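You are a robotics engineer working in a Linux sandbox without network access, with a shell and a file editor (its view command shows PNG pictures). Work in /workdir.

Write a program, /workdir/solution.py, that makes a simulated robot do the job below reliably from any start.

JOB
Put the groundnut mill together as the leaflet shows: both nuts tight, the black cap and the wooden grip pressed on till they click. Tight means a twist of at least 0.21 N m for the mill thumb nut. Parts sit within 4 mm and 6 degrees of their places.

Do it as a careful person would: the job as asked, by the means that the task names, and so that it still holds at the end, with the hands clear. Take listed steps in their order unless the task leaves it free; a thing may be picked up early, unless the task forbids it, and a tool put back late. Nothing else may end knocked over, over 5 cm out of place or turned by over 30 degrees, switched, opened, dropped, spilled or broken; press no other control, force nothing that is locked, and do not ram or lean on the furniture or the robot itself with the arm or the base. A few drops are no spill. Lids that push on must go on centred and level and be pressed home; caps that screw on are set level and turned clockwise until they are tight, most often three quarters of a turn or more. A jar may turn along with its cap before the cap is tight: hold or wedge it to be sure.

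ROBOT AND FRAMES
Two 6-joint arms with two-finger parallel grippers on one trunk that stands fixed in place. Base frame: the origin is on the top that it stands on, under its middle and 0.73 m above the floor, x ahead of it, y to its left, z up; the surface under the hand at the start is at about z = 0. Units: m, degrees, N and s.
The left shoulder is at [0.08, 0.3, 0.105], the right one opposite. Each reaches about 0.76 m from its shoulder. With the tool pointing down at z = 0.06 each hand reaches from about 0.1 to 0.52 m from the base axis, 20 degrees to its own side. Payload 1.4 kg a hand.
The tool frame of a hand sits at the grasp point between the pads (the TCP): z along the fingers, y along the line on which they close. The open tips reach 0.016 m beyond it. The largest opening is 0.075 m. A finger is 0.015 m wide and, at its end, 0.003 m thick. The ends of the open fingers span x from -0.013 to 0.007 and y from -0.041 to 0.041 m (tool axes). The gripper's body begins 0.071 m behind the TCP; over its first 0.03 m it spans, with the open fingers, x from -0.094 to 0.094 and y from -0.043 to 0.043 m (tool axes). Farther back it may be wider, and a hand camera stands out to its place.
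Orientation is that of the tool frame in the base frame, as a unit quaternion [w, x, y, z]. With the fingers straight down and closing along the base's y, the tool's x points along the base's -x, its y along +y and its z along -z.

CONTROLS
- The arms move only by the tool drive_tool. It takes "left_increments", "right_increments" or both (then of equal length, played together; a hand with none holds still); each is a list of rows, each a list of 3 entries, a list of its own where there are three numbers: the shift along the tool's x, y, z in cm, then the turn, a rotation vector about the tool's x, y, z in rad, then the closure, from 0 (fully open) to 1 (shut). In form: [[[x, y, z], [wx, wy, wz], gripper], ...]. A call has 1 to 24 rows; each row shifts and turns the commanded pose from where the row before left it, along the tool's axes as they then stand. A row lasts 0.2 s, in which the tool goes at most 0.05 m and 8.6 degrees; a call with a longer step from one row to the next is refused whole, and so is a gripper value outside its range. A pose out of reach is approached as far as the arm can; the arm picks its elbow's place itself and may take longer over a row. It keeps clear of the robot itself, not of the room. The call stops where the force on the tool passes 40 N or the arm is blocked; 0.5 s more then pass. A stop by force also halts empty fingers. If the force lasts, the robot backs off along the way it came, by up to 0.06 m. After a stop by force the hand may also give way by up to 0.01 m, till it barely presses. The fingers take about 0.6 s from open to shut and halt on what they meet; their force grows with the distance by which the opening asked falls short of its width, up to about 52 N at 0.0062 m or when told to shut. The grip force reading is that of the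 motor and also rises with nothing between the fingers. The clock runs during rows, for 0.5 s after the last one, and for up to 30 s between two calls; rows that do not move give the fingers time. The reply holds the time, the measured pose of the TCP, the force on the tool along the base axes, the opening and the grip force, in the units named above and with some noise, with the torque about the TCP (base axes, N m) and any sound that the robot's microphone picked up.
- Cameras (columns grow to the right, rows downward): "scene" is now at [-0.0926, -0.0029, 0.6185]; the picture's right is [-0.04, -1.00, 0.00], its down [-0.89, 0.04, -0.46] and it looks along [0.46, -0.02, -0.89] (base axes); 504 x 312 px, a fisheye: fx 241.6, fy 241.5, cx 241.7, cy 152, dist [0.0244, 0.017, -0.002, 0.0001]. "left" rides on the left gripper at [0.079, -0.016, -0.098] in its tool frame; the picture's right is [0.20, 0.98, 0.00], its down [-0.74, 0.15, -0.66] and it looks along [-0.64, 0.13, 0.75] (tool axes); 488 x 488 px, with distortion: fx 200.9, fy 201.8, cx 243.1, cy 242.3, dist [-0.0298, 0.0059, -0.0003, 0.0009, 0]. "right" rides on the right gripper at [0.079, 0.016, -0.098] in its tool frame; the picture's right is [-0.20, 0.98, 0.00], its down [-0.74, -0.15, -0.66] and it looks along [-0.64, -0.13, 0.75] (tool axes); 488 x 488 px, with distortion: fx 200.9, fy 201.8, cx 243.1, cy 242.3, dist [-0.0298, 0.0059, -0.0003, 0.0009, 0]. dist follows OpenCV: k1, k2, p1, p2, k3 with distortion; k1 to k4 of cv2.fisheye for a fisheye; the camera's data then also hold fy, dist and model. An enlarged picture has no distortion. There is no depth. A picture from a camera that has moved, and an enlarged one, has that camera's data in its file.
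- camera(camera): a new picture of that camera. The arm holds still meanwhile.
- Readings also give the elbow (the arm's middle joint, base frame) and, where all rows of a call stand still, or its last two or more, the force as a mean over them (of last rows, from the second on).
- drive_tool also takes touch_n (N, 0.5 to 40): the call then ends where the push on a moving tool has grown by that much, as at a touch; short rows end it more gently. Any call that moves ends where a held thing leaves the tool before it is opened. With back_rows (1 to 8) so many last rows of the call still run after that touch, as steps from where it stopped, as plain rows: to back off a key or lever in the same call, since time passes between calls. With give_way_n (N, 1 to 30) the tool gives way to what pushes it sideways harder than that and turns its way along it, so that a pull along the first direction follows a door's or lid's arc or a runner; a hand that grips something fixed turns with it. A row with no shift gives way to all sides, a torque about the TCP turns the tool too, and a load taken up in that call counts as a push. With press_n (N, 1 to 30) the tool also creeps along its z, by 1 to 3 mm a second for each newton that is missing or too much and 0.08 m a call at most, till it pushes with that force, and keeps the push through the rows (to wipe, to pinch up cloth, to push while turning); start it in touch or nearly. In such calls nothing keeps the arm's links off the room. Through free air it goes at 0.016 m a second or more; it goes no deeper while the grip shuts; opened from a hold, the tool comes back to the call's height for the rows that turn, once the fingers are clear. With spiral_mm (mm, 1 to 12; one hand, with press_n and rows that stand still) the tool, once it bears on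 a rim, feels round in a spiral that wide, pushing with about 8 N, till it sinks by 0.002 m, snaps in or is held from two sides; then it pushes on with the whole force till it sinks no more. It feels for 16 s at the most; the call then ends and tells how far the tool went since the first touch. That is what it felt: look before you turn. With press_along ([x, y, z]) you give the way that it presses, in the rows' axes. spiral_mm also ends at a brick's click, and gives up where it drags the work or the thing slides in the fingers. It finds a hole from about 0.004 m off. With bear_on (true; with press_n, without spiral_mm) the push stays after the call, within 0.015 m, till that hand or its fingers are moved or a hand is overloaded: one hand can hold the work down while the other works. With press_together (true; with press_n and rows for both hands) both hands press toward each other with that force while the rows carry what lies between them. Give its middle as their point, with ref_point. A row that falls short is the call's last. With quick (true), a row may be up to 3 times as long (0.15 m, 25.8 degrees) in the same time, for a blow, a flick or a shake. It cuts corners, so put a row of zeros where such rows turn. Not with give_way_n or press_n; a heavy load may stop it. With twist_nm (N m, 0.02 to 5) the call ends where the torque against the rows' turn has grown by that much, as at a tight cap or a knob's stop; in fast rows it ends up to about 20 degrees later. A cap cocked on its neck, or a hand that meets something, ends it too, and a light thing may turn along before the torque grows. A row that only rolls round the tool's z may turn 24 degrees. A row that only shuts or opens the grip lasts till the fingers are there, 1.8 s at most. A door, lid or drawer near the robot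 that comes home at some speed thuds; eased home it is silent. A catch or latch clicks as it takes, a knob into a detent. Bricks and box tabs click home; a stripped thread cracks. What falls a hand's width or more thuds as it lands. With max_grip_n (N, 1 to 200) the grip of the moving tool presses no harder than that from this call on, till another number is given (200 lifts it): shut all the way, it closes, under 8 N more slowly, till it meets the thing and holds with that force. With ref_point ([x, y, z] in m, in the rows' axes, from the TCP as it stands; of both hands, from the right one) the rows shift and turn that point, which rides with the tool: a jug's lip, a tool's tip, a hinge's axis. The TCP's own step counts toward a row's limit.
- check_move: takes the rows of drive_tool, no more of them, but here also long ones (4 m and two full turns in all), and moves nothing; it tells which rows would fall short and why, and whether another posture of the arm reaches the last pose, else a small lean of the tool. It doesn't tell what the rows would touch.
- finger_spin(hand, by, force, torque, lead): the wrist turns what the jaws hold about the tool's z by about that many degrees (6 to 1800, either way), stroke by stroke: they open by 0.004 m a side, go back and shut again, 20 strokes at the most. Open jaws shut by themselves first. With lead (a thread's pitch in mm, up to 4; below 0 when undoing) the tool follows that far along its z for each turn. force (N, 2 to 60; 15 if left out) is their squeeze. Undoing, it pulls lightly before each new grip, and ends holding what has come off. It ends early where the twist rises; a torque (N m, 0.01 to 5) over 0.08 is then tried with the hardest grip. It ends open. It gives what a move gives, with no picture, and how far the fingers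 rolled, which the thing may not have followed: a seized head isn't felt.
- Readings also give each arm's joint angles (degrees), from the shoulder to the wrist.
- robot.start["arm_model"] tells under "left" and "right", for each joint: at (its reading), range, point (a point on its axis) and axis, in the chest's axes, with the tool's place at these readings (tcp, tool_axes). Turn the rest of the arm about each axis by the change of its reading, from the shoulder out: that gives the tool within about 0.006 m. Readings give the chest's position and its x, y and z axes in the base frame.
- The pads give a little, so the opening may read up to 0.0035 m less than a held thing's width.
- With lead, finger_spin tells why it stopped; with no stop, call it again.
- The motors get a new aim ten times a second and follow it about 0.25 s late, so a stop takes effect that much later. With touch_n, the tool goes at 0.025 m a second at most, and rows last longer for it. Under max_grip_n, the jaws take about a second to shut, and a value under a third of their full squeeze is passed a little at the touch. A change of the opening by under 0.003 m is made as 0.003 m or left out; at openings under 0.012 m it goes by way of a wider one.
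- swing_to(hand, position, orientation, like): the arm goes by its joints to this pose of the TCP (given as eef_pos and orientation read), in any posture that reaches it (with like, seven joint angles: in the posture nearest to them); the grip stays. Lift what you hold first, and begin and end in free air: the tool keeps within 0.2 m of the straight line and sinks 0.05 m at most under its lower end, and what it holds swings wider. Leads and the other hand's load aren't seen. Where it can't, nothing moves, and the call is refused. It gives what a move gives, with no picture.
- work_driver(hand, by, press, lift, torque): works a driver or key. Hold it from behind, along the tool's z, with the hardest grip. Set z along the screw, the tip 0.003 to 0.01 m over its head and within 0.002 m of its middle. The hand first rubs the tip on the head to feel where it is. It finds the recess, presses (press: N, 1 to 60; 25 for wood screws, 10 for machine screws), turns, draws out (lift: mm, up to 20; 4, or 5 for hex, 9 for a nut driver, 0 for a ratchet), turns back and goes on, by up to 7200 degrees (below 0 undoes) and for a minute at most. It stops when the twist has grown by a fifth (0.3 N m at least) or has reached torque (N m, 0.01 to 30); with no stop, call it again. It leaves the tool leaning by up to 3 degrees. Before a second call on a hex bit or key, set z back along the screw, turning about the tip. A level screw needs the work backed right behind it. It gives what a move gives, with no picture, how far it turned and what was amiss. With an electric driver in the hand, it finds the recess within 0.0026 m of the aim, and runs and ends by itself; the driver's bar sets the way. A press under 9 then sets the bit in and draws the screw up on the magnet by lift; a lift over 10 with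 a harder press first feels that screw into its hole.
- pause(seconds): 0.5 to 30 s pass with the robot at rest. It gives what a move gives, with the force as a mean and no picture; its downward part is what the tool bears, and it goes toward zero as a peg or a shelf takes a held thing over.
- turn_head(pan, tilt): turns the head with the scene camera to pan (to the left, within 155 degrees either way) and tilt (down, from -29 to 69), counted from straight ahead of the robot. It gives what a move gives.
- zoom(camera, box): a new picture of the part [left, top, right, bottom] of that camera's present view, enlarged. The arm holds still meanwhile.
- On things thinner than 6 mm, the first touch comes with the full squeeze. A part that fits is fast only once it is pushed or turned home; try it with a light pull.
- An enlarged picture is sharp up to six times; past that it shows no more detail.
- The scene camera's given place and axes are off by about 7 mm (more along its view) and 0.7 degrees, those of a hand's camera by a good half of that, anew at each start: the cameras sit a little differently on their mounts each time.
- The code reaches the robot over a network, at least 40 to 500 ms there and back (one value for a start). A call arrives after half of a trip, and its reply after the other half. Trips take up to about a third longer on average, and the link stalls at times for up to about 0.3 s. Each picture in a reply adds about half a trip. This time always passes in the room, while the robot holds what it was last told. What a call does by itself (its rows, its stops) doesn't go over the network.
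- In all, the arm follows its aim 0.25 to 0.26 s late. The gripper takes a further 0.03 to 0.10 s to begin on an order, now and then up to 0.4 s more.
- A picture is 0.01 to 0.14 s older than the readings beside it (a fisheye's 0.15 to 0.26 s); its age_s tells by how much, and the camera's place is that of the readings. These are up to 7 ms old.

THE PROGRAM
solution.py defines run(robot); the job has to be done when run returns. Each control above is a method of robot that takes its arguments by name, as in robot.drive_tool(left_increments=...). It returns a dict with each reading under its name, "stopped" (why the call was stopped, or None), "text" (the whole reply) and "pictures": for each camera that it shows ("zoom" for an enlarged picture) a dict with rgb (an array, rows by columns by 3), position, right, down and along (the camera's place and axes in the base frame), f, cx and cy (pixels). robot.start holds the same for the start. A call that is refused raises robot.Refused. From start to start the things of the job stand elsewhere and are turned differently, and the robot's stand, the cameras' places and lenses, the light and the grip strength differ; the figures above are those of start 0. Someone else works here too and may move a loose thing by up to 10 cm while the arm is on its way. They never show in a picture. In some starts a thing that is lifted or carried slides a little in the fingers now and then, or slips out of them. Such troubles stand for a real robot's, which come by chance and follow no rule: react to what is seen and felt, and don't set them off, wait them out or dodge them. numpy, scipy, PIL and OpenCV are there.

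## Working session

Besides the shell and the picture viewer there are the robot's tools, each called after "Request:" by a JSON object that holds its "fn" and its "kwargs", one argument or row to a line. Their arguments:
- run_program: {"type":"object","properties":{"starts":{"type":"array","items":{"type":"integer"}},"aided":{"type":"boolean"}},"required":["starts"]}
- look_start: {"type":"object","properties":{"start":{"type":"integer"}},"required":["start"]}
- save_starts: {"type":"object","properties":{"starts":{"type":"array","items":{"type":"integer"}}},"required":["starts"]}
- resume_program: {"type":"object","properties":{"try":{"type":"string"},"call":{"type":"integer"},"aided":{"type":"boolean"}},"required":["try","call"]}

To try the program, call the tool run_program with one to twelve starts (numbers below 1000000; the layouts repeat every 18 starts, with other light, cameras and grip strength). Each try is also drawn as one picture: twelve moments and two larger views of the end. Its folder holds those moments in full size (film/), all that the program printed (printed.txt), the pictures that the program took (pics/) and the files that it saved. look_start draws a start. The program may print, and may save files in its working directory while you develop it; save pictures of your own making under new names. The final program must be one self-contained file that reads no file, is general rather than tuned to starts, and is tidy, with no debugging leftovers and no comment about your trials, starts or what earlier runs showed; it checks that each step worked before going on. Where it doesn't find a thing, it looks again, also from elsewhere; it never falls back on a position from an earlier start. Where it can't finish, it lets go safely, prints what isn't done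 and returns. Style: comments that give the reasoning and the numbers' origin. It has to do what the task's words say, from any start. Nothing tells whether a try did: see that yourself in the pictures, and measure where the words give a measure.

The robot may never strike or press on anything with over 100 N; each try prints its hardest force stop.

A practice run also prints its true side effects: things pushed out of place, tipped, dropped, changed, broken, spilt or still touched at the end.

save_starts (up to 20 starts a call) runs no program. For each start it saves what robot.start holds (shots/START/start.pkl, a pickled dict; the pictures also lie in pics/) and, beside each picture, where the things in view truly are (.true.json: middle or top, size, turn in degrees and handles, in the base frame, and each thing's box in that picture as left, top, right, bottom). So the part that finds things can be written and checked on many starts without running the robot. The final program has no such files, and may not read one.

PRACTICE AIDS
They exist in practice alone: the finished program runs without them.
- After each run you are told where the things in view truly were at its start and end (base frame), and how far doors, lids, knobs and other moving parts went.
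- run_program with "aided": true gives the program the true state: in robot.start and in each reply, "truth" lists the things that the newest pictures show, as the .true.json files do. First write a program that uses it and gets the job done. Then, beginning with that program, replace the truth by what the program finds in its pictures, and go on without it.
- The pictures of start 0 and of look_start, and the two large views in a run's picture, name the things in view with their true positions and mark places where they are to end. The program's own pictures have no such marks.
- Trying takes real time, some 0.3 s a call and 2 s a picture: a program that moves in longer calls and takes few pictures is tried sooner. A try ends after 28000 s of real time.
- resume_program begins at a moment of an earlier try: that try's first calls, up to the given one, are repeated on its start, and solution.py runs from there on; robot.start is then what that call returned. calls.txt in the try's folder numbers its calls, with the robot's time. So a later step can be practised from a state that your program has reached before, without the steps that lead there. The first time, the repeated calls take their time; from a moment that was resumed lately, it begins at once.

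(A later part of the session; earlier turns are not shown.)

```bash
cd /workdir/dev; X='see_hold|   sag|second_eye|learn|see_lean|see_peg'
echo ---89; ./lg 051_start89 670 690 "$X|get_bear" | cut -c1-200; echo ---107;  ./lg 051_start107 755 830 "$X|  drive" | cut -c1-150; echo --76; ./lg 051_start76 500 520 "$X|get_bear" | cut -c1-200
```

```text
---89
[670] drive l 4 {'touch_n': 25} [532. 127.5 21.5] F [1 0 3] M [0.08 0.02 0.02] o 32.0 g 0 
[671] sight crank sup 0.52 d [-0.68 0.44 -0.23] r [-0.19 -0.5 -0.29]
[671] sight crank sup 0.41 d [ 0.53 -3.56 -0.11] r [-3.24 0.13 -0.13]
[671] sight crank sup 0.52 d [-0.73 0.7 -0.98] r [ 2.73 0.12 -0.29]
[671] sight crank sup 0.21 d [-10.06 -1.56 -3.64] r [-0.27 0.6 -1.79]
[671] sight crank sup 0.17 d [-6.79 -5.64 -1.39] r [-0.47 -0.18 -1.31]
[672] drive l 2 [530.5 128.1 19.2] F [-6 0 1] M [0.05 0. 0.06] o 32.0 g 0 
[673] drive l 2 [529.4 128.5 18.7] F [10 -2 2] M [0.14 0.02 0.12] o 32.0 g 0 
[674] drive l 2 [528.8 128.7 19.1] F [11 -1 1] M [0.07 0.02 0.03] o 32.0 g 1 
[675] drive l 2 [527.2 128.6 19.3] F [ 8 -2 0] M [ 0.05 -0.04 -0.01] o 32.0 g 0 
[676] drive l 1 [526.8 128.3 19.3] F [ 7 -1 -1] M [ 0.02 -0.04 0.03] o 13.5 g 50 
[677] drive l 7 [518.9 129.2 76.3] F [-2 0 -4] M [-0.03 -0.03 -0.01] o 13.5 g 51 
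[679] drive l 21 [492.6 80.5 197.4] F [ 1 0 -3] M [ 0.01 0.04 -0.1 ] o 0.0 g 40 9 (left hand): the held thing left the tool 
[679] TROUBLE the left arm was stopped on its way: stopped in row 9 (left hand): the held thing left the tool 
[680] drive l 1 [493. 81.5 196.7] F [-5 2 -5] M [-0.01 -0.04 0.04] o 12.0 g 0 
[681] drive l 19 [297.6 301.5 533.5] F [ 0 -2 3] M [0.03 0.11 0. ] o 12.0 g 0 
[681] travel left q [ 1. 130. 75. 40. -1. -0.] t 2.9
[687] SURVEY [409.04 74.85] [('holder', [515, -96]), ('grip', [247, -150]), ('cap', [411, -110])]
[687] TRUTH [('paste bowl', [407, 70, 47], 0), ('mill spindle', [405, 71, 124], 0), ('lower burr', [404, 70, 70], 0), ('upper burr', [405, 71, 88], 0), ('feed worm', [405
[688] drive r 24 [ 408.4 -123.7 169.1] F [-5 -3 -3] M [ 0. -0.06 -0.07] o 47.5 g 0 
[689] drive r 5 [ 391.7 -110. 134.5] F [-5 -3 -3] M [ 0.02 -0.11 -0.04] o 47.5 g 0 
[690] drive r 1 [ 391.5 -110.1 134.4] F [-7 -5 -3] M [-0.04 -0.11 -0.06] o 74.5 g 0 
[690] travel right q [ 34. 59. 49. 98. 2. -48.] t 7.5
---107
[755] get_bearings stand sup 0.71 d [-0.09 -0.02 0.32] r [ 0.09 -0.18 0.02]
[755] RISE cap 1.3 sup 0.81 TRUE [406, 69, 216] yaw -159 tilt 1
[755] #### saved 12 cpu 151
[756] travel left q [-33. 87. 59. 86. -1. -3.] t 1.2
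[757] get_bearings stand sup 0.71 d [-0.34 -0.3 -0.14] r [ 0.03 -0.05 -0.02]
[758] see_handle peg sup 0.58 d [-4.22 2.75 3.7 ] r [2.57 2.4 0.6 ]
[758] see_handle peg sup 0.59 d [-4.41 2.86 2.92] r [0.71 0.68 0.63]
[758] see_handle peg sup 0.49 d [-4.99 3.15 3.61] r [ 0.03 -0.42 5.46]
[758] see_handle peg sup 0.59 d [-4.44 2.88 2.94] r [ 0.69 0.71 -5.36]
[758] HANDLE [-114.71 -24.6 114.87] [-1.35 3.42 42.37] [436, 35, 209] yaw -48 tilt 3
[758] FORK left 12 astray 42 head -75 tilt 54
[759] travel left q [-26. 61. 34. 75. -38. 32.] t 3.2
[760] get_bearings stand sup 0.46 d [ 1.81 -1.52 -0.54] r [ 1.75 -0.13 0.39]
[761] get_bearings stand sup 0.47 d [6.2 4.92 1.05] r [ 3.82 -3.29 -0.87]
[761] get_bearings stand sup 0.47 d [-0.03 -0.09 -0.03] r [ 0.05 -0.04 0.01]
[762] get_bearings stand sup 0.46 d [-4.56 9.43 6.7 ] r [ 4.13 -4.06 -2.18]
[762] get_bearings stand sup 0.44 d [ 0.05 -3.96 -1.63] r [ 0.88 -1.73 0.87]
[762] get_bearings stand sup 0.44 d [0.33 0.24 0.16] r [-0.18 -0.17 0.48]
[763] get_bearings stand sup 0.42 d [13.12 -2.65 -5.36] r [-0.74 -0.72 0.85]
[763] get_bearings stand sup 0.43 d [0.04 0.97 0.56] r [ 0.27 0.29 -0.16]
[768] get_bearings stand sup 0.40 d [0.18 1.32 1.08] r [-0.62 1.14 -0.94]
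[769] get_bearings stand sup 0.39 d [-3.12 -0.8 1.4 ] r [-1.32 2.4 -0.07]
[770] get_bearings stand sup 0.32 d [-8.89 3.72 -0.4 ] r [ 2.14 -5.55 -2.18]
[770] get_bearings stand sup 0.41 d [4.02 0.21 1.69] r [ 0.65 0.54 -0.15]
[770] get_bearings stand sup 0.41 d [0.2 0.13 0.04] r [-0.19 0.14 0.12]
[771] get_bearings stand sup 0.40 d [ 3.75 -3.1 -1.79] r [-4.39 4.6 0.67]
[771] TROUBLE the left hand's camera does not make out the stand 
[774] travel left q [-36. 84. 56. 89. 2. -1.] t 2.7
[775] get_bearings stand sup 0.69 d [ 2.89 -6.37 2.55] r [-4.49 -0.09 2.44]
[776] travel left q [-33. 86. 59. 86. -1. -3.] t 2.2
[777] get_bearings stand sup 0.70 d [0.59 1.27 0.43] r [-0.18 -0.3 0.13]
[778] see_handle peg sup 0.56 d [-0.8 0.2 0.42] r [0.09 0.12 0.07]
[778] see_handle peg sup 0.54 d [-4.17 2.53 2.7 ] r [0.69 0.69 0.83]
[778] see_handle peg sup 0.48 d [-5.46 3.01 3.83] r [-0.57 -0.2 5.24]
[778] see_handle peg sup 0.54 d [-3.98 2.46 2.59] r [ 0.69 0.7 -5.18]
[778] HANDLE [-113.71 -21.33 111.94] [-1.43 3.55 42.43] [436, 35, 209] yaw -48 tilt 3
[778] FORK left 12 astray 41 head -60 tilt 54
[779] travel left q [-29. 70. 49. 61. -25. 17.] t 2.7
[780] get_bearings stand sup 0.60 d [ 1.29 -3.16 -0.41] r [ 0.86 0.93 -0.17]
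[780] get_bearings stand sup 0.60 d [ 0.03 0.04 -0.03] r [ 0. 0.07 -0.01]
[785] get_bearings stand sup 0.52 d [-0.3 0.97 0.83] r [-0.11 -0.18 -0.45]
[786] get_bearings stand sup 0.52 d [0.45 1.33 0.55] r [-0.18 -0.23 -0.46]
[787] get_bearings stand sup 0.26 d [-3.88 12.12 9.28] r [ 1.06 -4.28 -1.55]
[787] get_bearings stand sup 0.26 d [-0.1 -0.07 0.09] r [-0.01 -0.08 -0.07]
[788] get_bearings stand sup 0.24 d [-9.43 10.97 29.35] r [-1.06 0.56 -5.63]
[788] get_bearings stand sup 0.24 d [-2.35 -2.91 0.32] r [-0.23 0.03 -2.13]
[788] get_bearings stand sup 0.24 d [-0.64 0.74 0.9 ] r [-0.57 -0.45 -0.01]
[793] get_bearings stand sup 0.45 d [ 0.07 0.32 -1.04] r [ 0.22 0.23 -0.38]
[794] get_bearings stand sup 0.45 d [ 0.2 0.96 -0.66] r [ 0.35 0.3 -0.42]
[795] get_bearings stand sup 0.38 d [-11.78 14.16 17.02] r [-2.24 -0.78 3.1 ]
[795] get_bearings stand sup 0.33 d [ 1.17 -1.9 -0.96] r [-0.05 -0.81 0.97]
[796] get_bearings stand sup 0.24 d [0.16 1.65 0.11] r [ 1.19 -0.05 2.39]
[796] get_bearings stand sup 0.19 d [-0.01 0.1 0.14] r [-0.15 0.02 -0.02]
[808] travel left q [-33. 85. 57. 88. -2. -3.] t 2.5
[809] get_bearings stand sup 0.70 d [-1.14 2.14 0.18] r [-0.02 -1.49 0.86]
[810] see_handle peg sup 0.71 d [ 4.15 -0.93 -1.8 ] r [-0.69 -0.1 2.55]
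[810] see_handle peg sup 0.72 d [ 1.67 1.05 -0.14] r [-0.32 -0.25 4.65]
[810] see_handle peg sup 0.36 d [ 0.76 -3.43 1.01] r [-1.83 -0.16 6.56]
[810] see_handle peg sup 0.72 d [ 1.35 1.03 -0. ] r [-0.2 -0.25 -1.12]
[810] HANDLE [-84.06 -78.15 95.55] [ 0.28 2.4 -1.33] [405, 23, 209] yaw -91 tilt 3
[810] === TAKE grip right merit 0.86 at [ 247.31 -151.08 13.58] head -8 tilt 13 -> head 30 tilt 74 pt [ 0. 0. 20.] twist 0 skew 0 SEAT
[811] travel left q [ -0. 130. 75. 40. -0. 0.] t 3.4
[814] travel right q [26. 80. 95. 86. 6. 36.] t 4.4
[815] sight grip sup 0.08 d [32.06 22.71 15.91] r [0.01 0.15 0.98]
[815] sight grip sup 0.08 d [30.6 22.84 16.55] r [0. 0.02 1.04]
[815] sight grip sup 0.14 d [37. 23.74 2.53] r [0.01 0.1 0.28]
[815] sight grip sup 0.08 d [ 15.72 -20.15 37.56] r [0.02 0.08 1.91]
[815] sight grip sup 0.07 d [30.82 26.98 14.59] r [ 0.01 0.03 -2.26]
[815] sight grip sup 0.09 d [28.31 -2.32 15.31] r [-0.01 0.01 -2.44]
[815] TROUBLE the grip is not where it was 
[817] travel right q [47. 62. 27. 94. -2. -0.] t 5.0
[818] get_bearings stand sup 0.62 d [ 0.32 -0.25 0.08] r [ 0.05 0.03 -0.03]
[819] see_handle peg sup 0.62 d [ 0.98 -0.25 -0.49] r [0.32 0.6 0.02]
[819] see_handle peg sup 0.62 d [ 2.16 0.79 -0.4 ] r [ 0.15 0.35 -0.62]
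[819] see_handle peg sup 0.62 d [ 2.34 0.78 -0.46] r [0.14 0.4 5.27]
[819] see_handle peg sup 0.62 d [ 1.95 0.8 -0.31] r [ 0.17 0.29 -6.5 ]
[819] HANDLE [ 19.56 -65.49 33.3 ] [-0.38 2.72 -1.35] [405, 23, 209] yaw -91 tilt 3
[820] travel right q [ -3. 131. 77. 40. 4. 1.] t 3.9
[826] SURVEY [410.74 72.65] [('holder', [516, -99]), ('grip', [193, -81])]
[826] TRUTH [('paste bowl', [406, 71, 47], 0), ('mill spindle', [405, 69, 124], 1), ('lower burr', [405, 71, 70], 0), ('upper burr', [405, 70, 88], 0)
[826] === TAKE grip left merit 0.82 at [192.78 -80.55 13.57] head 20 tilt 21 -> head -70 tilt 66 pt [ 0. 0. 20.] twist 0 skew 0 SEAT
[829] travel left q [-57. 55. 63. 87. -21. -80.] t 10.8
[830] sight grip sup 0.76 d [-5.76 -2.74 3.82] r [ 0.16 -0.44 0.2 ]
[830] reconsider grip sup 0.76 d [0.01 0. 0. ] r [ 0.03 -0.09 -0.01]
[830] reconsider grip sup 0.57 d [-1.98 -4.27 -0.05] r [ 0.04 -0.02 0. ]
--76
[500] drive r 4 [ 62.7 -26.9 83.8] F [3 4 0] M [-0.1 -0.05 -0.05] o 43.7 g 0 
[501] drive r 1 [ 62.2 -26.6 84.1] F [1 1 0] M [-0.1 -0.05 -0.04] o 74.7 g 0 
[501] travel right q [ 71. 94. 108. 72. 45. -89.] t 9.2
[502] sight collar sup 0.83 d [-6.23 0.44 0.16] r [ 0.23 0.05 -0.01]
[503] drive r 4 [ 57.6 -27.4 59.7] F [ 0 -1 1] M [-0.01 -0.08 0.05] o 74.7 g 0 
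[504] drive r 2 [ 57.1 -24.7 59.6] F [1 1 1] M [-0.07 -0.09 0.04] o 74.7 g 0 
[505] sight collar sup 0.78 d [-0.22 0.1 0.13] r [ 0.04 0.04 -0.05]
[506] drive r 4 {'touch_n': 25} [ 55.9 -26.6 30.4] F [0 0 3] M [-0.08 -0.08 0. ] o 74.7 g 0 
[507] sight collar sup 0.79 d [ 0.34 -0.01 -0.34] r [-0.03 0.06 0.02]
[508] drive r 2 [ 56.9 -26.9 26.9] F [-2 -3 0] M [-0.07 -0.09 -0.06] o 74.7 g 0 
[509] drive r 2 [ 57.5 -25.8 26.6] F [-4 -3 0] M [-0.04 -0.06 -0.06] o 74.7 g 0 
[510] drive r 1 [ 57. -24.2 27.3] F [2 3 0] M [-0.08 -0.11 -0.02] o 21.1 g 58 
[511] drive r 7 [ 57.3 -24.4 29.2] F [ 1 4 -1] M [-0.02 -0.08 -0.01] o 21.1 g 58 right hand out of reach, approached as far as the arm can: row 1 (row 1: the arm would me
[512] TROUBLE the collar could not be lifted: it was out of reach 
[513] drive r 20 [ 56.9 -24.7 29.5] F [ 1 2 -3] M [ 0.05 -0.09 0.01] o 21.1 g 58 right hand out of reach, approached as far as the arm can: row 1 (row 1: the arm would me
[514] drive r 24 [325.8 16.7 276.4] F [-5 -4 -6] M [ 0.09 -0.05 0.05] o 21.1 g 58 
[515] drive r 8 [356.1 30.9 265.5] F [1 0 3] M [-0.08 0.04 0.06] o 21.1 g 58 
[515] travel right q [47. 81. 59. 64. 4. 0.] t 9.6
[516] OBS collar [ 5.67 2.93 235.35] lean [0.71 0.97] yaw 48.7 TRUE [361, 23, 250] yaw 139 tilt 1
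[517] drive r 3 [349.6 27.7 250. ] F [4 5 4] M [-0.08 0.06 -0.06] o 21.1 g 58 
[518] drive r 2 [350.5 28.1 251.7] F [-3 -2 -4] M [-0.02 0.02 -0.05] o 21.1 g 58 
[520] PEG [-1.13 -0.64 0.16] TRUE [355, 20, 124] yaw -61 tilt 0
[520] OBS collar [ 1.64 1.59 220.39] lean [ 0.23 -0.94] yaw 49.3 TRUE [356, 20, 236] yaw 140 tilt 2
```

```bash
cd /workdir/dev; W=600 ./lg 051_start76 494 516 'xxx' | grep -v learn| cut -c1-420; grep -n -A3 "^51[0-4]" ../runs/051_start76/calls.txt | cut -c1-400 | head -20
```

```text
[494] drive r 24 {'twist_nm': 0.45} [353.1 -48.8 186. ] F [-9 -2 -1] M [ 0.16 -0.62 -0.53] o 28.9 g 58 5 (right hand): the torque grew by the amount asked 
[494] sag [0. 0. 0. 0. 0. 0.] q [ 33.69 75.82 62.48 84.65 28.18 -56.06]
[495] drive r 1 [353.5 -48.9 186.1] F [-1 1 0] M [-0.02 -0.01 -0.09] o 43.7 g 0 
[495] sag [ 0.02 -0.1 -0.13 0.06 -0.06 0.85] q [ 33.67 75.92 62.61 84.59 28.24 -56.92]
[496] drive r 6 [351.8 -50.3 226.5] F [-7 -3 -6] M [ 0.03 -0.02 -0.08] o 43.7 g 0 
[496] sag [ 0.04 0.07 0.41 -0.36 -0.06 1.15] q [ 33.65 72.2 47.87 96.41 28.24 -57.22]
[497] drive r 15 [307.4 -21.5 265.6] F [3 3 3] M [-0.05 0.06 0.08] o 43.7 g 0 
[497] sag [ 0.35 -0.48 -0.76 -0.24 -1.25 1.83] q [46.77 84.79 56.95 81.91 3.62 0.04]
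[497] sag [ 0.35 -0.48 -0.76 -0.24 -1.2 1.2 ] q [46.77 84.79 56.95 81.91 3.62 0.04]
[497] travel right q [47. 85. 57. 82. 4. 0.] t 2.7
[498] get_bearings stand sup 0.68 d [0.26 0.29 0.76] r [ 0.26 -0.1 0.02]
[498] RISE nut -0.8 sup 0.64 TRUE [355, -52, 169] yaw 9 tilt 0 [355, 92, 169] yaw -142 tilt 0
[498] #### saved 9 cpu 121
[498] === TAKE collar right merit 0.16 at [ 60.43 -36.14 15. ] head 160 tilt 43 -> head 49 tilt 43 pt [ 0. 0. 19.] twist 0 skew 0 SEAT
[499] drive r 24 [ 78.2 -22.4 90.1] F [3 3 0] M [-0.12 -0.08 -0.06] o 43.7 g 0 
[500] drive r 4 [ 62.7 -26.9 83.8] F [3 4 0] M [-0.1 -0.05 -0.05] o 43.7 g 0 
[500] sag [ 0.08 -0.81 -0.82 -0.59 0.61 0.41] q [ 70.93 94. 108.32 72.14 45.08 -88.9 ]
[501] drive r 1 [ 62.2 -26.6 84.1] F [1 1 0] M [-0.1 -0.05 -0.04] o 74.7 g 0 
[501] sag [ 0.1 -0.71 -0.75 -0.68 0.34 0.57] q [ 70.9 93.91 108.25 72.23 45.34 -89.07]
[501] travel right q [ 71. 94. 108. 72. 45. -89.] t 9.2
[502] sight collar sup 0.83 d [-6.23 0.44 0.16] r [ 0.23 0.05 -0.01]
[503] drive r 4 [ 57.6 -27.4 59.7] F [ 0 -1 1] M [-0.01 -0.08 0.05] o 74.7 g 0 
[503] sag [ 0.1 -0.73 -0.52 -1.24 0.66 1.83] q [ 71.76 92.73 113.02 65.42 45.41 -86.57]
[504] drive r 2 [ 57.1 -24.7 59.6] F [1 1 1] M [-0.07 -0.09 0.04] o 74.7 g 0 
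[504] sag [ 0.07 -0.38 -0.34 -1.24 0.74 1.83] q [ 71.93 92.77 113.21 64.45 45.62 -86.54]
[505] sight collar sup 0.78 d [-0.22 0.1 0.13] r [ 0.04 0.04 -0.05]
[506] drive r 4 {'touch_n': 25} [ 55.9 -26.6 30.4] F [0 0 3] M [-0.08 -0.08 0. ] o 74.7 g 0 
[506] sag [-0.17 -0.96 -0.68 -0.83 0.74 0.73] q [ 71.96 90.57 118.44 56.69 45.79 -86.35]
[507] sight collar sup 0.79 d [ 0.34 -0.01 -0.34] r [-0.03 0.06 0.02]
[508] drive r 2 [ 56.9 -26.9 26.9] F [-2 -3 0] M [-0.07 -0.09 -0.06] o 74.7 g 0 
[508] sag [-0. -0.97 -0.95 -0.59 0.41 0.78] q [ 71.54 89.64 118.5 56.44 46.12 -86.4 ]
[509] drive r 2 [ 57.5 -25.8 26.6] F [-4 -3 0] M [-0.04 -0.06 -0.06] o 74.7 g 0 
[509] sag [ 0.07 -0.64 -0.75 -0.74 0.46 0.9 ] q [ 71.52 89.23 118.12 56.59 46.06 -86.53]
[510] drive r 1 [ 57. -24.2 27.3] F [2 3 0] M [-0.08 -0.11 -0.02] o 21.1 g 58 
[510] sag [ 0.02 -0.53 -0.59 -0.57 0.17 0.97] q [ 71.57 89.12 117.96 56.43 46.36 -86.6 ]
[511] drive r 7 [ 57.3 -24.4 29.2] F [ 1 4 -1] M [-0.02 -0.08 -0.01] o 21.1 g 58 right hand out of reach, approached as far as the arm can: row 1 (row 1: the arm would meet the robot's body; short by 0.008 m and 1.0 degrees)
[511] sag [ 0.02 -0.53 -0.59 -0.57 0.17 0.97] q [ 71.52 89.68 118.04 56.55 46.31 -86.62]
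[512] see_hold collar sup 0.80 d [ 1.26 -0.27 -1.06] r [ 0.22 0.31 -0.21]
[512] TROUBLE the collar could not be lifted: it was out of reach 
[513] drive r 20 [ 56.9 -24.7 29.5] F [ 1 2 -3] M [ 0.05 -0.09 0.01] o 21.1 g 58 right hand out of reach, approached as far as the arm can: row 1 (row 1: the arm would meet the robot's body; short by 0.009 m and 0.0 degrees)
[513] sag [-0.09 -0.58 -0.61 -0.43 0.17 0.82] q [ 71.59 89.68 117.96 56.78 46.31 -86.74]
[514] drive r 24 [325.8 16.7 276.4] F [-5 -4 -6] M [ 0.09 -0.05 0.05] o 21.1 g 58 
[515] drive r 8 [356.1 30.9 265.5] F [1 0 3] M [-0.08 0.04 0.06] o 21.1 g 58 
[515] sag [ 0.1 -0.22 0.18 -1.1 -1. 0.75] q [46.55 80.98 59.23 63.97 4.31 0.15]
[515] sag [ 0.1 -0.22 0.18 -1.1 -1. 0.75] q [46.55 80.98 59.23 63.97 4.31 0.15]
[515] travel right q [47. 81. 59. 64. 4. 0.] t 9.6
[516] get_bearings stand sup 0.80 d [-0.58 0.9 -0.18] r [ 0.07 -0.32 -0.08]
[516] see_hold collar sup 0.49 d [ 0.72 -0.24 -0.32] r [ 0.64 2.46 -0.63]
[516] OBS collar [ 5.67 2.93 235.35] lean [0.71 0.97] yaw 48.7 TRUE [361, 23, 250] yaw 139 tilt 1
510:510 1304.9 s drive_tool
511:511 1306.1 s drive_tool
512:512 1306.6 s zoom
513:513 1308.0 s drive_tool
514:514 1314.2 s drive_tool
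515-515 1316.7 s drive_tool
516-516 1317.1 s zoom
517-517 1319.2 s drive_tool
```

```bash
cd /workdir/dev; cat p4_kin.py p7_plan.py p9_plan.py
```

```text
# ----------------------------------------------------------------------------
# The arm's geometry.
# ----------------------------------------------------------------------------
def spins(axis, angles):
    """Rotation matrices about one coordinate axis, for an array of angles."""
    R = np.zeros(np.shape(angles) + (3, 3))
    i, j = (axis + 1) % 3, (axis + 2) % 3
    R[..., axis, axis] = 1
    R[..., i, i] = R[..., j, j] = np.cos(angles)
    R[..., j, i], R[..., i, j] = np.sin(angles), -np.sin(angles)
    return R


MOVING = [0, 1, 3, 4, 5, 6]  # of the seven joints in the readings, the third is fixed
LEVEL_HAND = np.array([[0, 0, 1], [0, 1, 0], [-1, 0, 0]], float)  # fingers along x, camera below


def hand_axes(heading, tilt, roll=0.0):
    """Tool axes with the fingers `tilt` from straight down, towards `heading`."""
    return turn(UP * heading) @ spins(1, np.pi / 2 - tilt) @ spins(0, roll) @ LEVEL_HAND


class Linkage:
    """Closed-form kinematics for arrays of poses. The six joints are: azimuth,
    upper arm's elevation, elbow bend, wrist bend, wrist yaw and roll."""

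    def __init__(self, model, chest):
        point, axis = np.array(model["point"]) + chest, unit(model["axis"])
        self.base, shoulder, elbow, wrist = point[0], point[1], point[3], point[4]
        ends = np.linalg.lstsq(np.c_[axis[5], -axis[6]], point[6] - point[5], rcond=None)[0]
        cross = point[6] + ends[1] * axis[6]  # where the yaw and roll axes meet
        tool = pose(np.array(model["tcp"]) + chest, np.array(model["tool_axes"]).T)
        self.shoulder = np.array([length((shoulder - self.base)[:2]), shoulder[2]])
        self.links = length(elbow - shoulder), length(wrist - elbow), length(cross - wrist)
        self.offset = -carry(inverse(tool), cross)
        now = self.joints(tool)
        room = (np.array(model["range"]) - np.array(model["at"])[:, None])[MOVING] * DEG
        # Each joint's sense follows from its axis; these are the axes of mine.
        side = np.array([-np.sin(now[0]), np.cos(now[0]), 0])
        mine = [UP, -side, side, side, np.cross(unit(cross - wrist), side), tool[:3, 2]]
        sense = np.sign(np.sum(axis[MOVING] * mine, 1))
        self.low, self.high = np.sort(now[:, None] + sense[:, None] * room, 1).T

    def joints(self, T):
        """Joint angles for tool poses; NaN where the arm is too short."""
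        R = T[..., :3, :3]
        w = T[..., :3, 3] - R @ self.offset - [*self.base[:2], 0]
        azimuth = np.arctan2(w[..., 1], w[..., 0])
        local = spins(2, -azimuth) @ R @ LEVEL_HAND.T
        yaw = np.arcsin(np.clip(local[..., 1, 0], -1, 1))
        pitch = np.arctan2(local[..., 2, 0], local[..., 0, 0])
        roll = np.arctan2(-local[..., 1, 2], local[..., 1, 1])
        upper, fore, short = self.links
        out = np.hypot(w[..., 0], w[..., 1]) - self.shoulder[0] - short * np.cos(pitch)
        up = w[..., 2] - self.shoulder[1] - short * np.sin(pitch)
        with np.errstate(invalid="ignore"):
            bend = np.arccos((out ** 2 + up ** 2 - upper ** 2 - fore ** 2) / (2 * upper * fore))
        lift = np.arctan2(up, out) + np.arctan2(fore * np.sin(bend), upper + fore * np.cos(bend))
        return np.stack([azimuth, lift, bend, wrap(lift - bend - pitch), yaw, roll], -1)

    def skeleton(self, q):
        """Shoulder, elbow, wrist and wrist cross for joint angles."""
        slopes = np.cumsum(q[..., 1:4] * [1, -1, -1], -1)
        steps = np.stack([np.cos(slopes), np.sin(slopes)], -1) * np.array(self.links)[:, None]
        plane = self.shoulder + np.cumsum(np.concatenate([0 * steps[..., :1, :], steps], -2), -2)
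        return np.stack([self.base[0] + plane[..., 0] * np.cos(q[..., :1]),
                         self.base[1] + plane[..., 0] * np.sin(q[..., :1]), plane[..., 1]], -1)

    def tool(self, q):
        q = np.asarray(q, float)
        T = np.zeros(q.shape[:-1] + (4, 4))
        T[..., :3, :3] = (spins(2, q[..., 0]) @ spins(1, q[..., 2] + q[..., 3] - q[..., 1])
                          @ spins(2, q[..., 4]) @ spins(0, q[..., 5]) @ LEVEL_HAND)
        T[..., :3, 3] = self.skeleton(q)[..., 3, :] + T[..., :3, :3] @ self.offset
        T[..., 3, 3] = 1
        return T

    def slack(self, q):
        """How far the joints are from their nearest stop (negative: out of reach).
        A nearly straight elbow counts as a stop, as the arm is unsteady there; so does the
        fold of elbow and wrist at which check_move has the hand meet the upper arm."""
        room = np.minimum(np.minimum(q - self.low, self.high - q).min(-1), 160 * DEG - q[..., 2] - 0.42 * q[..., 3])
        return np.nan_to_num(np.minimum(room, (q[..., 2] - 14 * DEG) / 2), nan=-1.0)


# ----------------------------------------------------------------------------
# Free space, grasps and routes.
# ----------------------------------------------------------------------------
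def hand_balls():
    """Balls (x, y, z, radius in tool axes) that cover a shut hand and its camera, and the
    way each goes as the hand opens. A finger is a wedge that widens away from the camera."""
    balls = []
    for z, xs, radius, out in ((13.5, (-2, 3.5), 2.5, 1.3), (7.5, (-9, -3, 3), 3.2, 2.2), (0, (-15, -6, 3.5), 4.5, 3),
                               (-11, (-24, -11, 2), 6.5, 4.5), (-24, (-35, -18, -1), 9, 7.5),
                               (-40, (-54, -29, -3), 12, 10.5), (-59, (-82, -56, -30, -4), 14, 12.5)):
        balls += [(x, side * out, z, radius) for x in xs for side in (-1, 1)]
    sides = [np.sign(ball[1]) for ball in balls]
    balls += [(x, y, -84, 16) for x in (-82, -57, -32, -7) for y in (-28, 0, 28)]
    balls += [(-68, 0, -105, 30), (-40, 0, -125, 33), (-44, 0, -162, 36), (12, 0, -119, 12), (42, 0, -116, 16),
              (84, -16, -111, 22), (84, 16, -111, 22)]
    return np.array(balls) * MM, np.pad(sides, (0, len(balls) - len(sides))) / 2


HAND, OPENS = hand_balls()


def hand_centres(T, gap):
    """Where the hand's balls are, for rows of tool poses."""
    return (HAND[:, :3] @ T[:, :3, :3].transpose(0, 2, 1) + T[:, None, :3, 3]
            + OPENS[:, None] * (T[:, :3, 1] * np.reshape(gap, (-1, 1)))[:, None])


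def arm_balls(linkage, q):
    """Centres of balls of radius LINK that cover the arm from shoulder to wrist."""
    shoulder, elbow, wrist, cross = np.moveaxis(linkage.skeleton(q), -2, 0)
    flat = unit((cross - linkage.base) * [1, 1, 0])
    motor = cross + 0.045 * np.cross(unit(cross - wrist), np.cross(UP, flat))
    return np.stack([shoulder + s * (elbow - shoulder) for s in (0.2, 0.4, 0.6, 0.8)]
                    + [elbow + s * (wrist - elbow) for s in (0, 0.2, 0.4, 0.6, 0.8, 1)] + [cross, motor], -2)


LINK = 0.042


def robot_rods(linkage, q):
    """Rods (end, end, radius) round the trunk, both arms' feet and one arm at rest. The robot
    keeps a hand, as it is read to stand, out of them. Their sizes are fitted to
    where check_move stops a hand; the metal itself is some 12 mm slimmer."""
    shoulder, elbow, wrist, cross = linkage.skeleton(q)
    x, y = linkage.base[:2]
    rods = [((0, 0, 0), (0, 0, 0.04), 55), ((-0.01, 0, 0), (-0.01, 0, 0.65), 35), (shoulder, shoulder, 52),
            (shoulder, elbow, 42), (elbow, wrist, 42), (cross, linkage.tool(q)[:3, 3], 110)]
    rods += [((x, side - 0.07, 0.039), (x, side + 0.07, 0.039), 44) for side in (y, -y)]
    return [(np.array(a), np.array(b), radius * MM) for a, b, radius in rods]


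def from_line(points, a, b):
    """The distances from points to the stretch from a to b."""
    along, off = unit(b - a), points - a
    return np.linalg.norm(off - np.clip(off @ along, 0, length(b - a))[..., None] * along, axis=-1)


class Space:
    """What is in the way: the table, points on the things on it, the wall on its left and the robot."""

    def __init__(self, points, wall, rods, daring):
        self.tree, self.wall, self.rods, self.daring = cKDTree(points), wall, rods, daring

    def from_robot(self, centres, radii):
        """The least distance from each row of balls to the robot's rods, as a column."""
        middles, least = centres.mean(1), np.full(len(centres), 0.08)
        size = np.max(np.linalg.norm(centres[0] - middles[0], axis=1) + radii) + 0.02
        for a, b, radius in self.rods:
            near = from_line(middles, a, b) < size + radius + least
            least[near] = np.minimum(least[near], (from_line(centres[near], a, b) - radii).min(1) - radius)
        return least[:, None]

    def room(self, centres, radii):
        gap = self.tree.query(centres, distance_upper_bound=float(np.max(radii)) + 0.04)[0]
        return np.minimum(np.minimum(gap, self.wall - centres[..., 1]) - radii, 0.04)

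    def clearance(self, arm, q, gap, load=None):
        """The least distance from arm, hand and load (points in tool axes) to anything,
        for each row of joints. The fingertips may come five times as near to the table."""
        T = arm.tools(q)
        links = arm_balls(arm.linkage, q + arm.offsets) + arm.drift
        centres, small = hand_centres(T, gap), HAND[:, 3] < 0.01
        least = [self.room(centres[:, small], HAND[small, 3]), self.room(centres[:, ~small], HAND[~small, 3]),
                 self.room(links, LINK), (centres[..., 2] - HAND[:, 3]) * np.where(HAND[:, 2] > -0.02, 5, 1)]
        # The readings' error shifts with the posture, so room from the robot's guard counts half.
        least += [self.from_robot(hand_centres(arm.linkage.tool(q), gap), HAND[:, 3]) / 2 + 2 * MM,
                  self.from_robot(centres, HAND[:, 3] - 0.012), self.from_robot(links[:, 4:], LINK)]
        # The hand against its own upper arm and base; check_move stops the camera 90 and 118 mm from them.
        own = np.concatenate([links[:, :4], np.tile(arm.linkage.base + arm.drift + UP * [[-0.03], [0.02]], (len(q), 1, 1))], 1)
        apart = np.linalg.norm(centres[:, [0, 1, -10, -8, -2, -1], None] - own[:, None], axis=3)
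        least += [apart[:, :4].min(2) - LINK - 0.035, apart[:, 4:, :4].min(2) - 0.083, apart[:, 4:, 4:].min(2) - 0.11]
        if load is not None:
            points = load @ T[:, :3, :3].transpose(0, 2, 1) + T[:, None, :3, 3]
            least += [self.room(points, 0.002), points[..., 2], self.from_robot(points, -0.01),
                      np.linalg.norm(points[:, :, None] - own[:, None], axis=3).min(2) - LINK - 0.01]
        return np.min([each.min(1) for each in least], 0)

    def merit(self, arm, tools, gaps):
        """How good tool poses are, from 0 (only just possible) to 1 (ample room and reach).
        There is one gap of the fingers for all, or one for each entry of the first axis."""
        q = arm.joints(tools.reshape(-1, 4, 4))
        gaps = np.repeat(gaps, len(q) // np.size(gaps))
        merit = np.minimum((arm.linkage.slack(q) - 3 * DEG) / (10 * DEG), 1)
        able = merit > -self.daring
        if able.any():
            merit[able] = np.minimum(merit[able], (self.clearance(arm, q[able], gaps[able]) - 3 * MM) / (9 * MM))
        return merit.reshape(tools.shape[:-2]) + self.daring

    def route(self, arm, goal, gap, load=None):
        """Joint angles that lead from where the arm is to `goal` through free air, over a
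        net of way points. In a tight spot the margin shrinks and the net grows denser."""
        ends = np.array([arm.q, goal])
        if self.clearance(arm, ends[1:], gap, load)[0] < 0:
            raise Trouble(f"there is no room for the {arm.side} arm where it is to go")
        raised = arm.joints(lifted(arm.tools(ends), [0.025, 0.05, 0.09, 0.15])).reshape(-1, 6)
        back = arm.joints([T @ pose((0, 0, -d)) for T in arm.tools(ends) for d in (0.04, 0.08)])
        net = arm.joints(spread_out(arm, (0.2, 0.29, 0.38, 0.47), ((0.1, 15), (0.18, 25), (0.27, 42), (0.36, 70))))
        scatter = np.random.default_rng(0).normal(0, np.array([6, 6, 8, 12, 15, 20]) * DEG, (80, 1, 6))
        for margin, more in ((0.022, 0), (0.012, 0), (0.012, 80), (0.005, 80)):
            nodes = np.vstack([raised, back, net, (ends + scatter[:more]).reshape(-1, 6)])
            nodes = nodes[arm.linkage.slack(nodes) > 3 * DEG]
            nodes = np.vstack([ends, nodes[self.clearance(arm, nodes, gap, load) > min(margin, 0.008)]])
            chain = self.shortest_way(arm, nodes, gap, load, margin)
            if chain:
                return nodes[chain]
        raise Trouble(f"there is no free way for the {arm.side} arm")

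    def shortest_way(self, arm, nodes, gap, load, margin):
        """The nodes that lead from the first to the second, or None. Legs are checked only as needed."""
        places, tight = arm.tools(nodes)[:, :3, 3], self.clearance(arm, nodes[:2], gap, load)
        far = np.linalg.norm(places[:, None] - places, axis=2) + 0.1 * np.linalg.norm(nodes[:, None] - nodes, axis=2)
        cost, checked = far + 0.03, set()
        for _ in range(500):
            total, before = dijkstra(cost, indices=0, return_predecessors=True)
            if not np.isfinite(total[1]):
                break
            chain = [1]
            while chain[0]:
                chain.insert(0, before[chain[0]])
            legs = [leg for leg in zip(chain, chain[1:]) if leg not in checked]
            if not legs:
                return chain
            for i, j in legs:
                checked.add((i, j))
                q = np.linspace(nodes[i], nodes[j], int(far[i, j] / 0.012) + 2)
                # Close to a tight start or goal the margin may be as small as it is there.
                away = np.linalg.norm(arm.tools(q)[:, None, :3, 3] - places[:2], axis=2)
                needed = np.minimum(np.min(tight - 0.002 + 0.15 * away, 1), margin)
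                if np.any(self.clearance(arm, q, gap, load) < needed):
                    cost[i, j] = cost[j, i] = np.inf
        return None


def spread_out(arm, radii, levels, turns=(0,)):
    """Tool poses all over an arm's share of the table. Levels are (height, tilt);
    `turns` head the hand aside from straight out."""
    azimuths = -np.sign(arm.linkage.base[1]) * np.arange(-30, 91, 15) * DEG
    return np.array([pose([*(arm.linkage.base[:2] + r * np.array([np.cos(a), np.sin(a)])), z],
                          hand_axes(a + aside * DEG, tilt * DEG))
                     for a in azimuths for r in radii for z, tilt in levels for aside in turns])


class Grasp:
    """A way to hold a part: the tool's pose in the part's frame and the width
    between the pads (given in mm and degrees). `slant` leans the whole hand about its
    heading, for a sloping wall. `cost`, and a tilt other than the `best`, count against it."""

    def __init__(self, point, heading, tilt, width, floor=0.0, depth=None, slant=0.0, spare=18, cost=0.0, best=25):
        lean = turn(slant * DEG * np.array([np.cos(heading * DEG), np.sin(heading * DEG), 0]))
        axes = lean @ hand_axes(heading * DEG, tilt * DEG)
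        if depth is None:
            # The pads take the point as deep between them as leaves the tips 3 mm over the floor.
            free = point[2] - floor - 3 - 6 * abs(axes[2, 0])
< truncated lines 261-307 >
... between the cone's slope and the upright rim.
        return [Grasp((48.5 * np.cos(a * DEG), 48.5 * np.sin(a * DEG), 40), a + 90 * s, t, 9, depth=5,
                      slant=17 * s, spare=24)
                for a in range(30, 151, 12) for s in (-1, 1) for t in (*tilts, *steep[:3])]
    if name == "bridge":
        # Across the middle ring the fingers can turn 24 degrees before they meet the bar.
        # Held by its far half, its near end would hide everything from the camera.
        return ([Grasp((-28, 0, 8), 0, t, 13.6, cost=0.15) for t in tilts]
                + [Grasp((0, 0, 8), h, t, 24, cost=0.01 * (24 - abs(h)))
                   for h in (-24, -16, 16, 24) for t in (*tilts, 48, 54, 59)])
    if name == "crank":
        return [Grasp((x, 0, 7), h, t, 13.6).askew((0, 0, a))
                for x in (30, 55) for h in (0, 180) for t in (*tilts, 48, 54) for a in (0, -14, 14, -28, 28)]
    if name == "grip":  # the less the hand is tilted at the pin, the more of the mill its camera sees
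        return [Grasp((0, 0, 20), 0, s * t, 24, depth=9 + abs(t - 90) / 20, best=58).askew((a, 0, 0))
                for s in (-1, 1) for t in range(50, 131, 8) for a in (0, -18, 18, -32, 32)]
    height, width = {"worm": (22, 24.2), "nut": (13, 29.2), "collar": (19, 22), "cap": (11, 22)}[name]
    upturned = 10.5 if name == "nut" else height
    return ([Grasp((0, 0, height), 0, t, width) for t in tilts]
            + [Grasp((0, 0, height), 0, t, width, depth=10) for t in steep if abs(t) < 130]
            + [Grasp((0, 0, upturned), 0, t, width, depth=12) for t in steep if abs(t) > 130])


def alike(kind, T):
    """The poses in which a part at T looks the same."""
    period = kind.period or 10 * DEG
    return np.array([T @ upright((0, 0, 0), a) for a in np.arange(0, 2 * np.pi - 1e-6, period)])


def lifted(poses, heights):
    out = np.repeat(poses[..., None, :, :], len(heights), -3)
    out[..., 2, 3] += heights
    return out


# ----------------------------------------------------------------------------
# Choosing the arm and the grasp with which to move a part.
# ----------------------------------------------------------------------------
class Move:
    """A part goes from `source` to `target` (its poses, each spun about its own axis to
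    suit the grasp): onto its seat, which it enters turned by `twist`, or onto the table."""

    def __init__(self, merit, arm, grasp, source, target, twist=0.0, seat=None):
        self.merit, self.arm, self.grasp = merit, arm, grasp
        self.source, self.target, self.twist, self.seat = source, target, twist, seat

    def at(self, height, twist=0.0):
        """The part's pose over its target."""
        return shifted(self.target @ upright((0, 0, 0), twist), (height - self.target[2, 3]) * UP)


def approach(name, grasp, T):
    """The offset from which the hand goes straight to its grasp on a part at T."""
    tool = T @ grasp.tool
    if name == "spindle" and T[2, 2] > 0.9:
        return -0.045 * tool[:3, 2]
    if name == "hopper":
        return 0.045 * T[:3, :3] @ grasp.up
    near = carry(T, KINDS[name].skin)
    near = near[np.linalg.norm((near - tool[:3, 3])[:, :2], axis=1) < 0.03]
    return UP * (near[:, 2].max() - tool[2, 3] + 0.035)


LIFT = 0.058  # takes the spindle out of its holder, and any other part over its neighbours
ENOUGH = 0.08  # the least merit with which a move is tried


def best_pair(picks, puts, grasps):
    """The grasp that serves best at both ends of a move, and its merit (None if none serves)."""
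    both = np.minimum(picks, puts)
    merits = np.where(both > ENOUGH, both - [g.cost for g in grasps], -np.inf)
    i = int(np.argmax(merits + 0.2 * (picks + puts)))
    return i, merits[i] if both[i] > ENOUGH else None


class Planner(Table):
    def __init__(self, robot):
        super().__init__(robot)
        self.mishaps = []  # (arm, tool pose) wherever taking, seating or turning a part has failed

    @contextlib.contextmanager
    def noting_mishap(self, arm, tool):
        try:
            yield
        except Trouble:
            self.mishaps.append((arm, tool))
            raise

    def wary(self, arm, tools, merits):
        """Marks down the merits of tool poses close to those that have failed; three failures rule one out."""
        for failed, T in self.mishaps:
            near = ((np.linalg.norm(tools[..., :3, 3] - T[:3, 3], axis=-1) < 0.02)
                    & (np.sum(tools[..., :3, :3] * T[:3, :3], (-2, -1)) > 1 + 2 * np.cos(14 * DEG)))
            merits = np.where(near & (failed is arm), 0.6 * np.minimum(merits, 0.3), merits)
        return merits

    def slide_of(self, name):
        """The spare height planned for a part. The spindle may slide in the
        fingers until they meet its hexagon, and the hand then has to go that much higher."""
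        return 0.04 * (name == "spindle" and not self.daring and not self.hold)

    def pick_merits(self, space, arm, name, T, grasps):
        """For each grasp, how well the arm can take the part from T, and in which spin."""
        spun, lying = alike(KINDS[name], T), T[2, 2] < 0.9 and name != "hopper"
        tools = spun[None] @ np.array([g.start for g in grasps])[:, None]
        ways = np.zeros(tools.shape[:2] + (4, 3))
        for i, grasp in enumerate(grasps):
            way = T[:3, :3].T @ approach(name, grasp, T)
            ways[i] = np.array([0, 0.6, 1.3, 0])[:, None] * (T[:3, :3] @ way if lying else (spun[:, :3, :3] @ way)[:, None])
        ways[..., 3, 2] = LIFT + self.slide_of(name)
        tools = np.repeat(tools[:, :, None], 4, 2)
        tools[..., :3, 3] += ways
        merits = space.merit(arm, tools, [g.gap for g in grasps]).min(2)
        # Of equally good ways, the one with the wrist straightest; the closing line level.
        q = np.nan_to_num(arm.joints(tools[:, :, 0]))
        merits = merits - 0.1 * np.abs(q[..., 5]) - lying * np.abs(tools[:, :, 0, 2, 1]) * (merits > 0) * merits
        merits = self.wary(arm, tools[:, :, 0], merits)
        return merits.max(1), spun[merits.argmax(1)]

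    def seat_merits(self, space, arm, seat, grasps):
        """For each grasp, how well the arm can bring it to its seat,
        in which spin, and with which twist."""
        spun = alike(KINDS[seat.name], self.stand @ seat.place)
        heights = np.linspace(seat.top + 12 * MM + self.slide_of(seat.name), seat.release + 4 * MM, 4) - seat.height
        twists, astray = np.zeros(1), np.zeros(len(spun))
        if seat.name == "bridge":  # above the studs it is free to turn on the spindle
            twists = np.array([0, -15, 15, -30, 30]) * DEG
        if seat.name == "crank":  # it goes on in any of the hexagon's six ways, and is turned to its place later
            hexagon_yaw = yaw_of(self.fitted[SPINDLE].T) if len(self.fitted) > SPINDLE else 0.0
            astray = wrap(hexagon_yaw - yaw_of(spun[0]) + np.arange(6) * 60 * DEG)
            spun = np.array([spun[0] @ upright((0, 0, 0), a) for a in astray])
        kept = (1, 0.7, 0, 0)  # the twist is taken out on the way from the spindle's tip to the studs
        ways = np.array([[[shifted(T @ upright((0, 0, 0), twist * share), z * UP) for z, share in zip(heights, kept)]
                          for twist in twists] for T in spun])
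        paths = ways @ np.array([g.tool for g in grasps])[:, None, None, None]
        roll = np.nan_to_num(arm.joints(paths[..., -1, :, :]))[..., 5]
        merits = space.merit(arm, paths, [g.width + 8 * MM for g in grasps]).min(-1)
        merits -= 0.1 * np.abs(roll) + 0.2 * np.abs(twists) + 0.15 * np.abs(astray)[:, None]
        merits = self.wary(arm, paths[..., 0, :, :], merits)
        spin, twist = np.divmod(merits.reshape(len(grasps), -1).argmax(1), len(twists))
        return merits.max((1, 2)), spun[spin], twists[twist]

    def space_at(self, arm, part, step):
        """The free space as it will be when the given step begins."""
        earlier = SEATS[len(self.fitted):step]
        return self.space(arm, [part] + [p for seat in earlier for p in self.named(seat.name)],
                          [Part(seat.name, self.stand @ seat.place) for seat in earlier])

    def seat_ways(self, part, step):
        """For each arm: the space at that step, the grasps with which it can seat the part, and how."""
        # With a hand nearer level, the camera would not see the peg. The grip leaves no choice.
        grasps, ways = np.array([g for g in grasps_for(part) if g.tool[2, 2] < -0.5 or part.name == "grip"]), []
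        for arm in self.arms:
            space = self.space_at(arm, part, step)
            merits, targets, twists = self.seat_merits(space, arm, SEATS[step], grasps)
            able = merits > ENOUGH
            if able.any():
                ways.append((arm, space, grasps[able], merits[able], targets[able], twists[able]))
        return ways

    def direct_move(self, part, T, step, ways):
        """The best way to take a part from T straight to its seat, or None."""
        moves = []
        for arm, space, grasps, puts, targets, twists in ways:
            picks, sources = self.pick_merits(space, arm, part.name, T, grasps)
            i, merit = best_pair(picks, puts, grasps)
            if merit is not None:
                moves.append(Move(merit, arm, grasps[i], sources[i], targets[i], twists[i], SEATS[step]))
        return max(moves, key=lambda move: move.merit, default=None)

    def free_spots(self, part, rest):
        """Poses on clear table in the head's sight, those in easy reach of both arms first."""
        spots = grid((0.14, -0.28), (0.5, min(self.left_edge - 0.08, 0.4)), 0.03)
        things = np.vstack([carry(self.stand, STAND_SKIN), self.clutter]
                           + [carry(p.T, p.kind.skin) for p in self.loose if p is not part])
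        room = cKDTree(things * [1, 1, 0]).query(spots)[0] - np.linalg.norm(
            (carry(rest, part.kind.corners) - carry(rest, part.kind.middle))[:, :2], axis=1).max() * (
            {"crank": 0.6, "bridge": 0.6, "spindle": 0.3}.get(part.name, 1))
        eye = self.head.eye[:3, 3]
        seen = np.isinf(first_hit(self.scene(part), eye, unit(spots - eye)))
        worth = np.minimum(room, 0.05) - 0.1 * np.linalg.norm(spots - [0.3, 0, 0], axis=1)
        chosen = []
        for spot in spots[np.argsort(-worth)][((room > 0.012) & seen)[np.argsort(-worth)]]:
            if all(length(spot - other) > 0.05 for other in chosen):
                chosen.append(spot)
        period = part.kind.period if rest[2, 2] ** 2 > 0.9 else 2 * np.pi
        rest, tree = shifted(rest, -carry(rest, part.kind.middle) * [1, 1, 0]), cKDTree(things * [1, 1, 0])
        poses = [upright(spot, yaw) @ rest for spot in chosen for yaw in np.arange(0, period + 1e-6, 30 * DEG)]
        return [T for T in poses if tree.query(carry(T, part.kind.skin) * [1, 1, 0])[0].min() > 0.012]

    def staging_move(self, part, rests, onward=lambda T: 1.0):
        """The best way to set a part down in one of some rests, or None. `onward`
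        tells the merit with which it can go on from a pose, or None if it cannot."""
        grasps, starts, best = np.array(grasps_for(part)), [], None
        for arm in self.arms:
            space = self.space(arm, [part])
            picks, sources = self.pick_merits(space, arm, part.name, part.T, grasps)
            able = np.argsort(-picks + [g.cost for g in grasps])[:min(np.sum(picks > ENOUGH), 40)]
            if len(able):
                starts.append((arm, space, grasps[able], picks[able], sources[able]))
        for tried, T in enumerate(T for rest in rests for T in self.free_spots(part, rest)):
            if not starts or best and best.merit > 0.9 - 0.01 * tried:
                break
            later = onward(T)
            for arm, space, some, picks, sources in starts * (later is not None):
                puts, targets = self.pick_merits(space, arm, part.name, T, [g.as_held(inverse(g.tool)) for g in some])
                i, merit = best_pair(picks, puts, some)
                if merit is not None:
                    merit = min(merit, later) + 0.2 * (merit + later)
                    if best is None or merit > best.merit:
                        best = Move(merit, arm, some[i], sources[i], targets[i])
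        return best

    def detour(self, part, step, ways):
        """The best way to set a part down where it can go on to its seat from, or None.
        A toppled part may have to be turned on its side for that, or round on it."""
        return self.staging_move(part, rests_of(part.name)[part.name == "spindle":1 + part.toppled],
                                 lambda T: getattr(self.direct_move(part, T, step, ways), "merit", None))

    def choose_move(self, part, step):
        ways = self.seat_ways(part, step)
        direct = self.direct_move(part, part.T, step, ways)
        if direct and (direct.merit > 0.3 or part.staged):
            return direct
        staging = part.staged < 6 and self.detour(part, step, ways)
        if part.toppled and part.staged < 6 and not direct:
            # It takes more moves yet: first it comes onto its side, or at least into easy reach.
            # Close over the table a hand can swing through only 80 degrees; the part tips the last 10.
            for rest in [on_table(part.name, pose(axes=spins(1, 100 * DEG)))] * bool(part.T[2, 2] < -0.9) + [part.T]:
                staging = staging or self.staging_move(part, [rest])
        if staging and (direct is None or staging.merit > direct.merit + 0.35):
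            return staging
        if direct is None:
            if self.daring > 0.25:  # it may have been seen wrongly
                self.forget(part)
            self.daring = min(self.daring + 0.15, 0.3)
            raise Trouble(f"no arm can bring the {part.name} from where it lies")
        return direct

    def best_pick(self, part, step):
        """The best way to take hold of a part where it is, when the given step begins."""
        grasps, moves = grasps_for(part), []
        for arm in self.arms:
            picks, sources = self.pick_merits(self.space_at(arm, part, step), arm, part.name, part.T, grasps)
            i = best_pair(picks, picks, grasps)[0]
            moves.append(Move(picks[i], arm, grasps[i], sources[i], sources[i]))
        return max(moves, key=lambda move: move.merit)

    def early_move(self):
        """A part that the growing mill would put out of reach, and a move that fetches it now (else None)."""
        for step in range(len(self.fitted) + 1, len(SEATS)):
            for part in self.named(SEATS[step].name):
                part.reach = part.reach or self.best_pick(part, step).merit
                if part.reach < 0.25 and self.best_pick(part, 0).merit > max(part.reach, ENOUGH) + 0.05:
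                    move = self.detour(part, step, self.seat_ways(part, step))
                    if move:
                        return part, move
        return None
```

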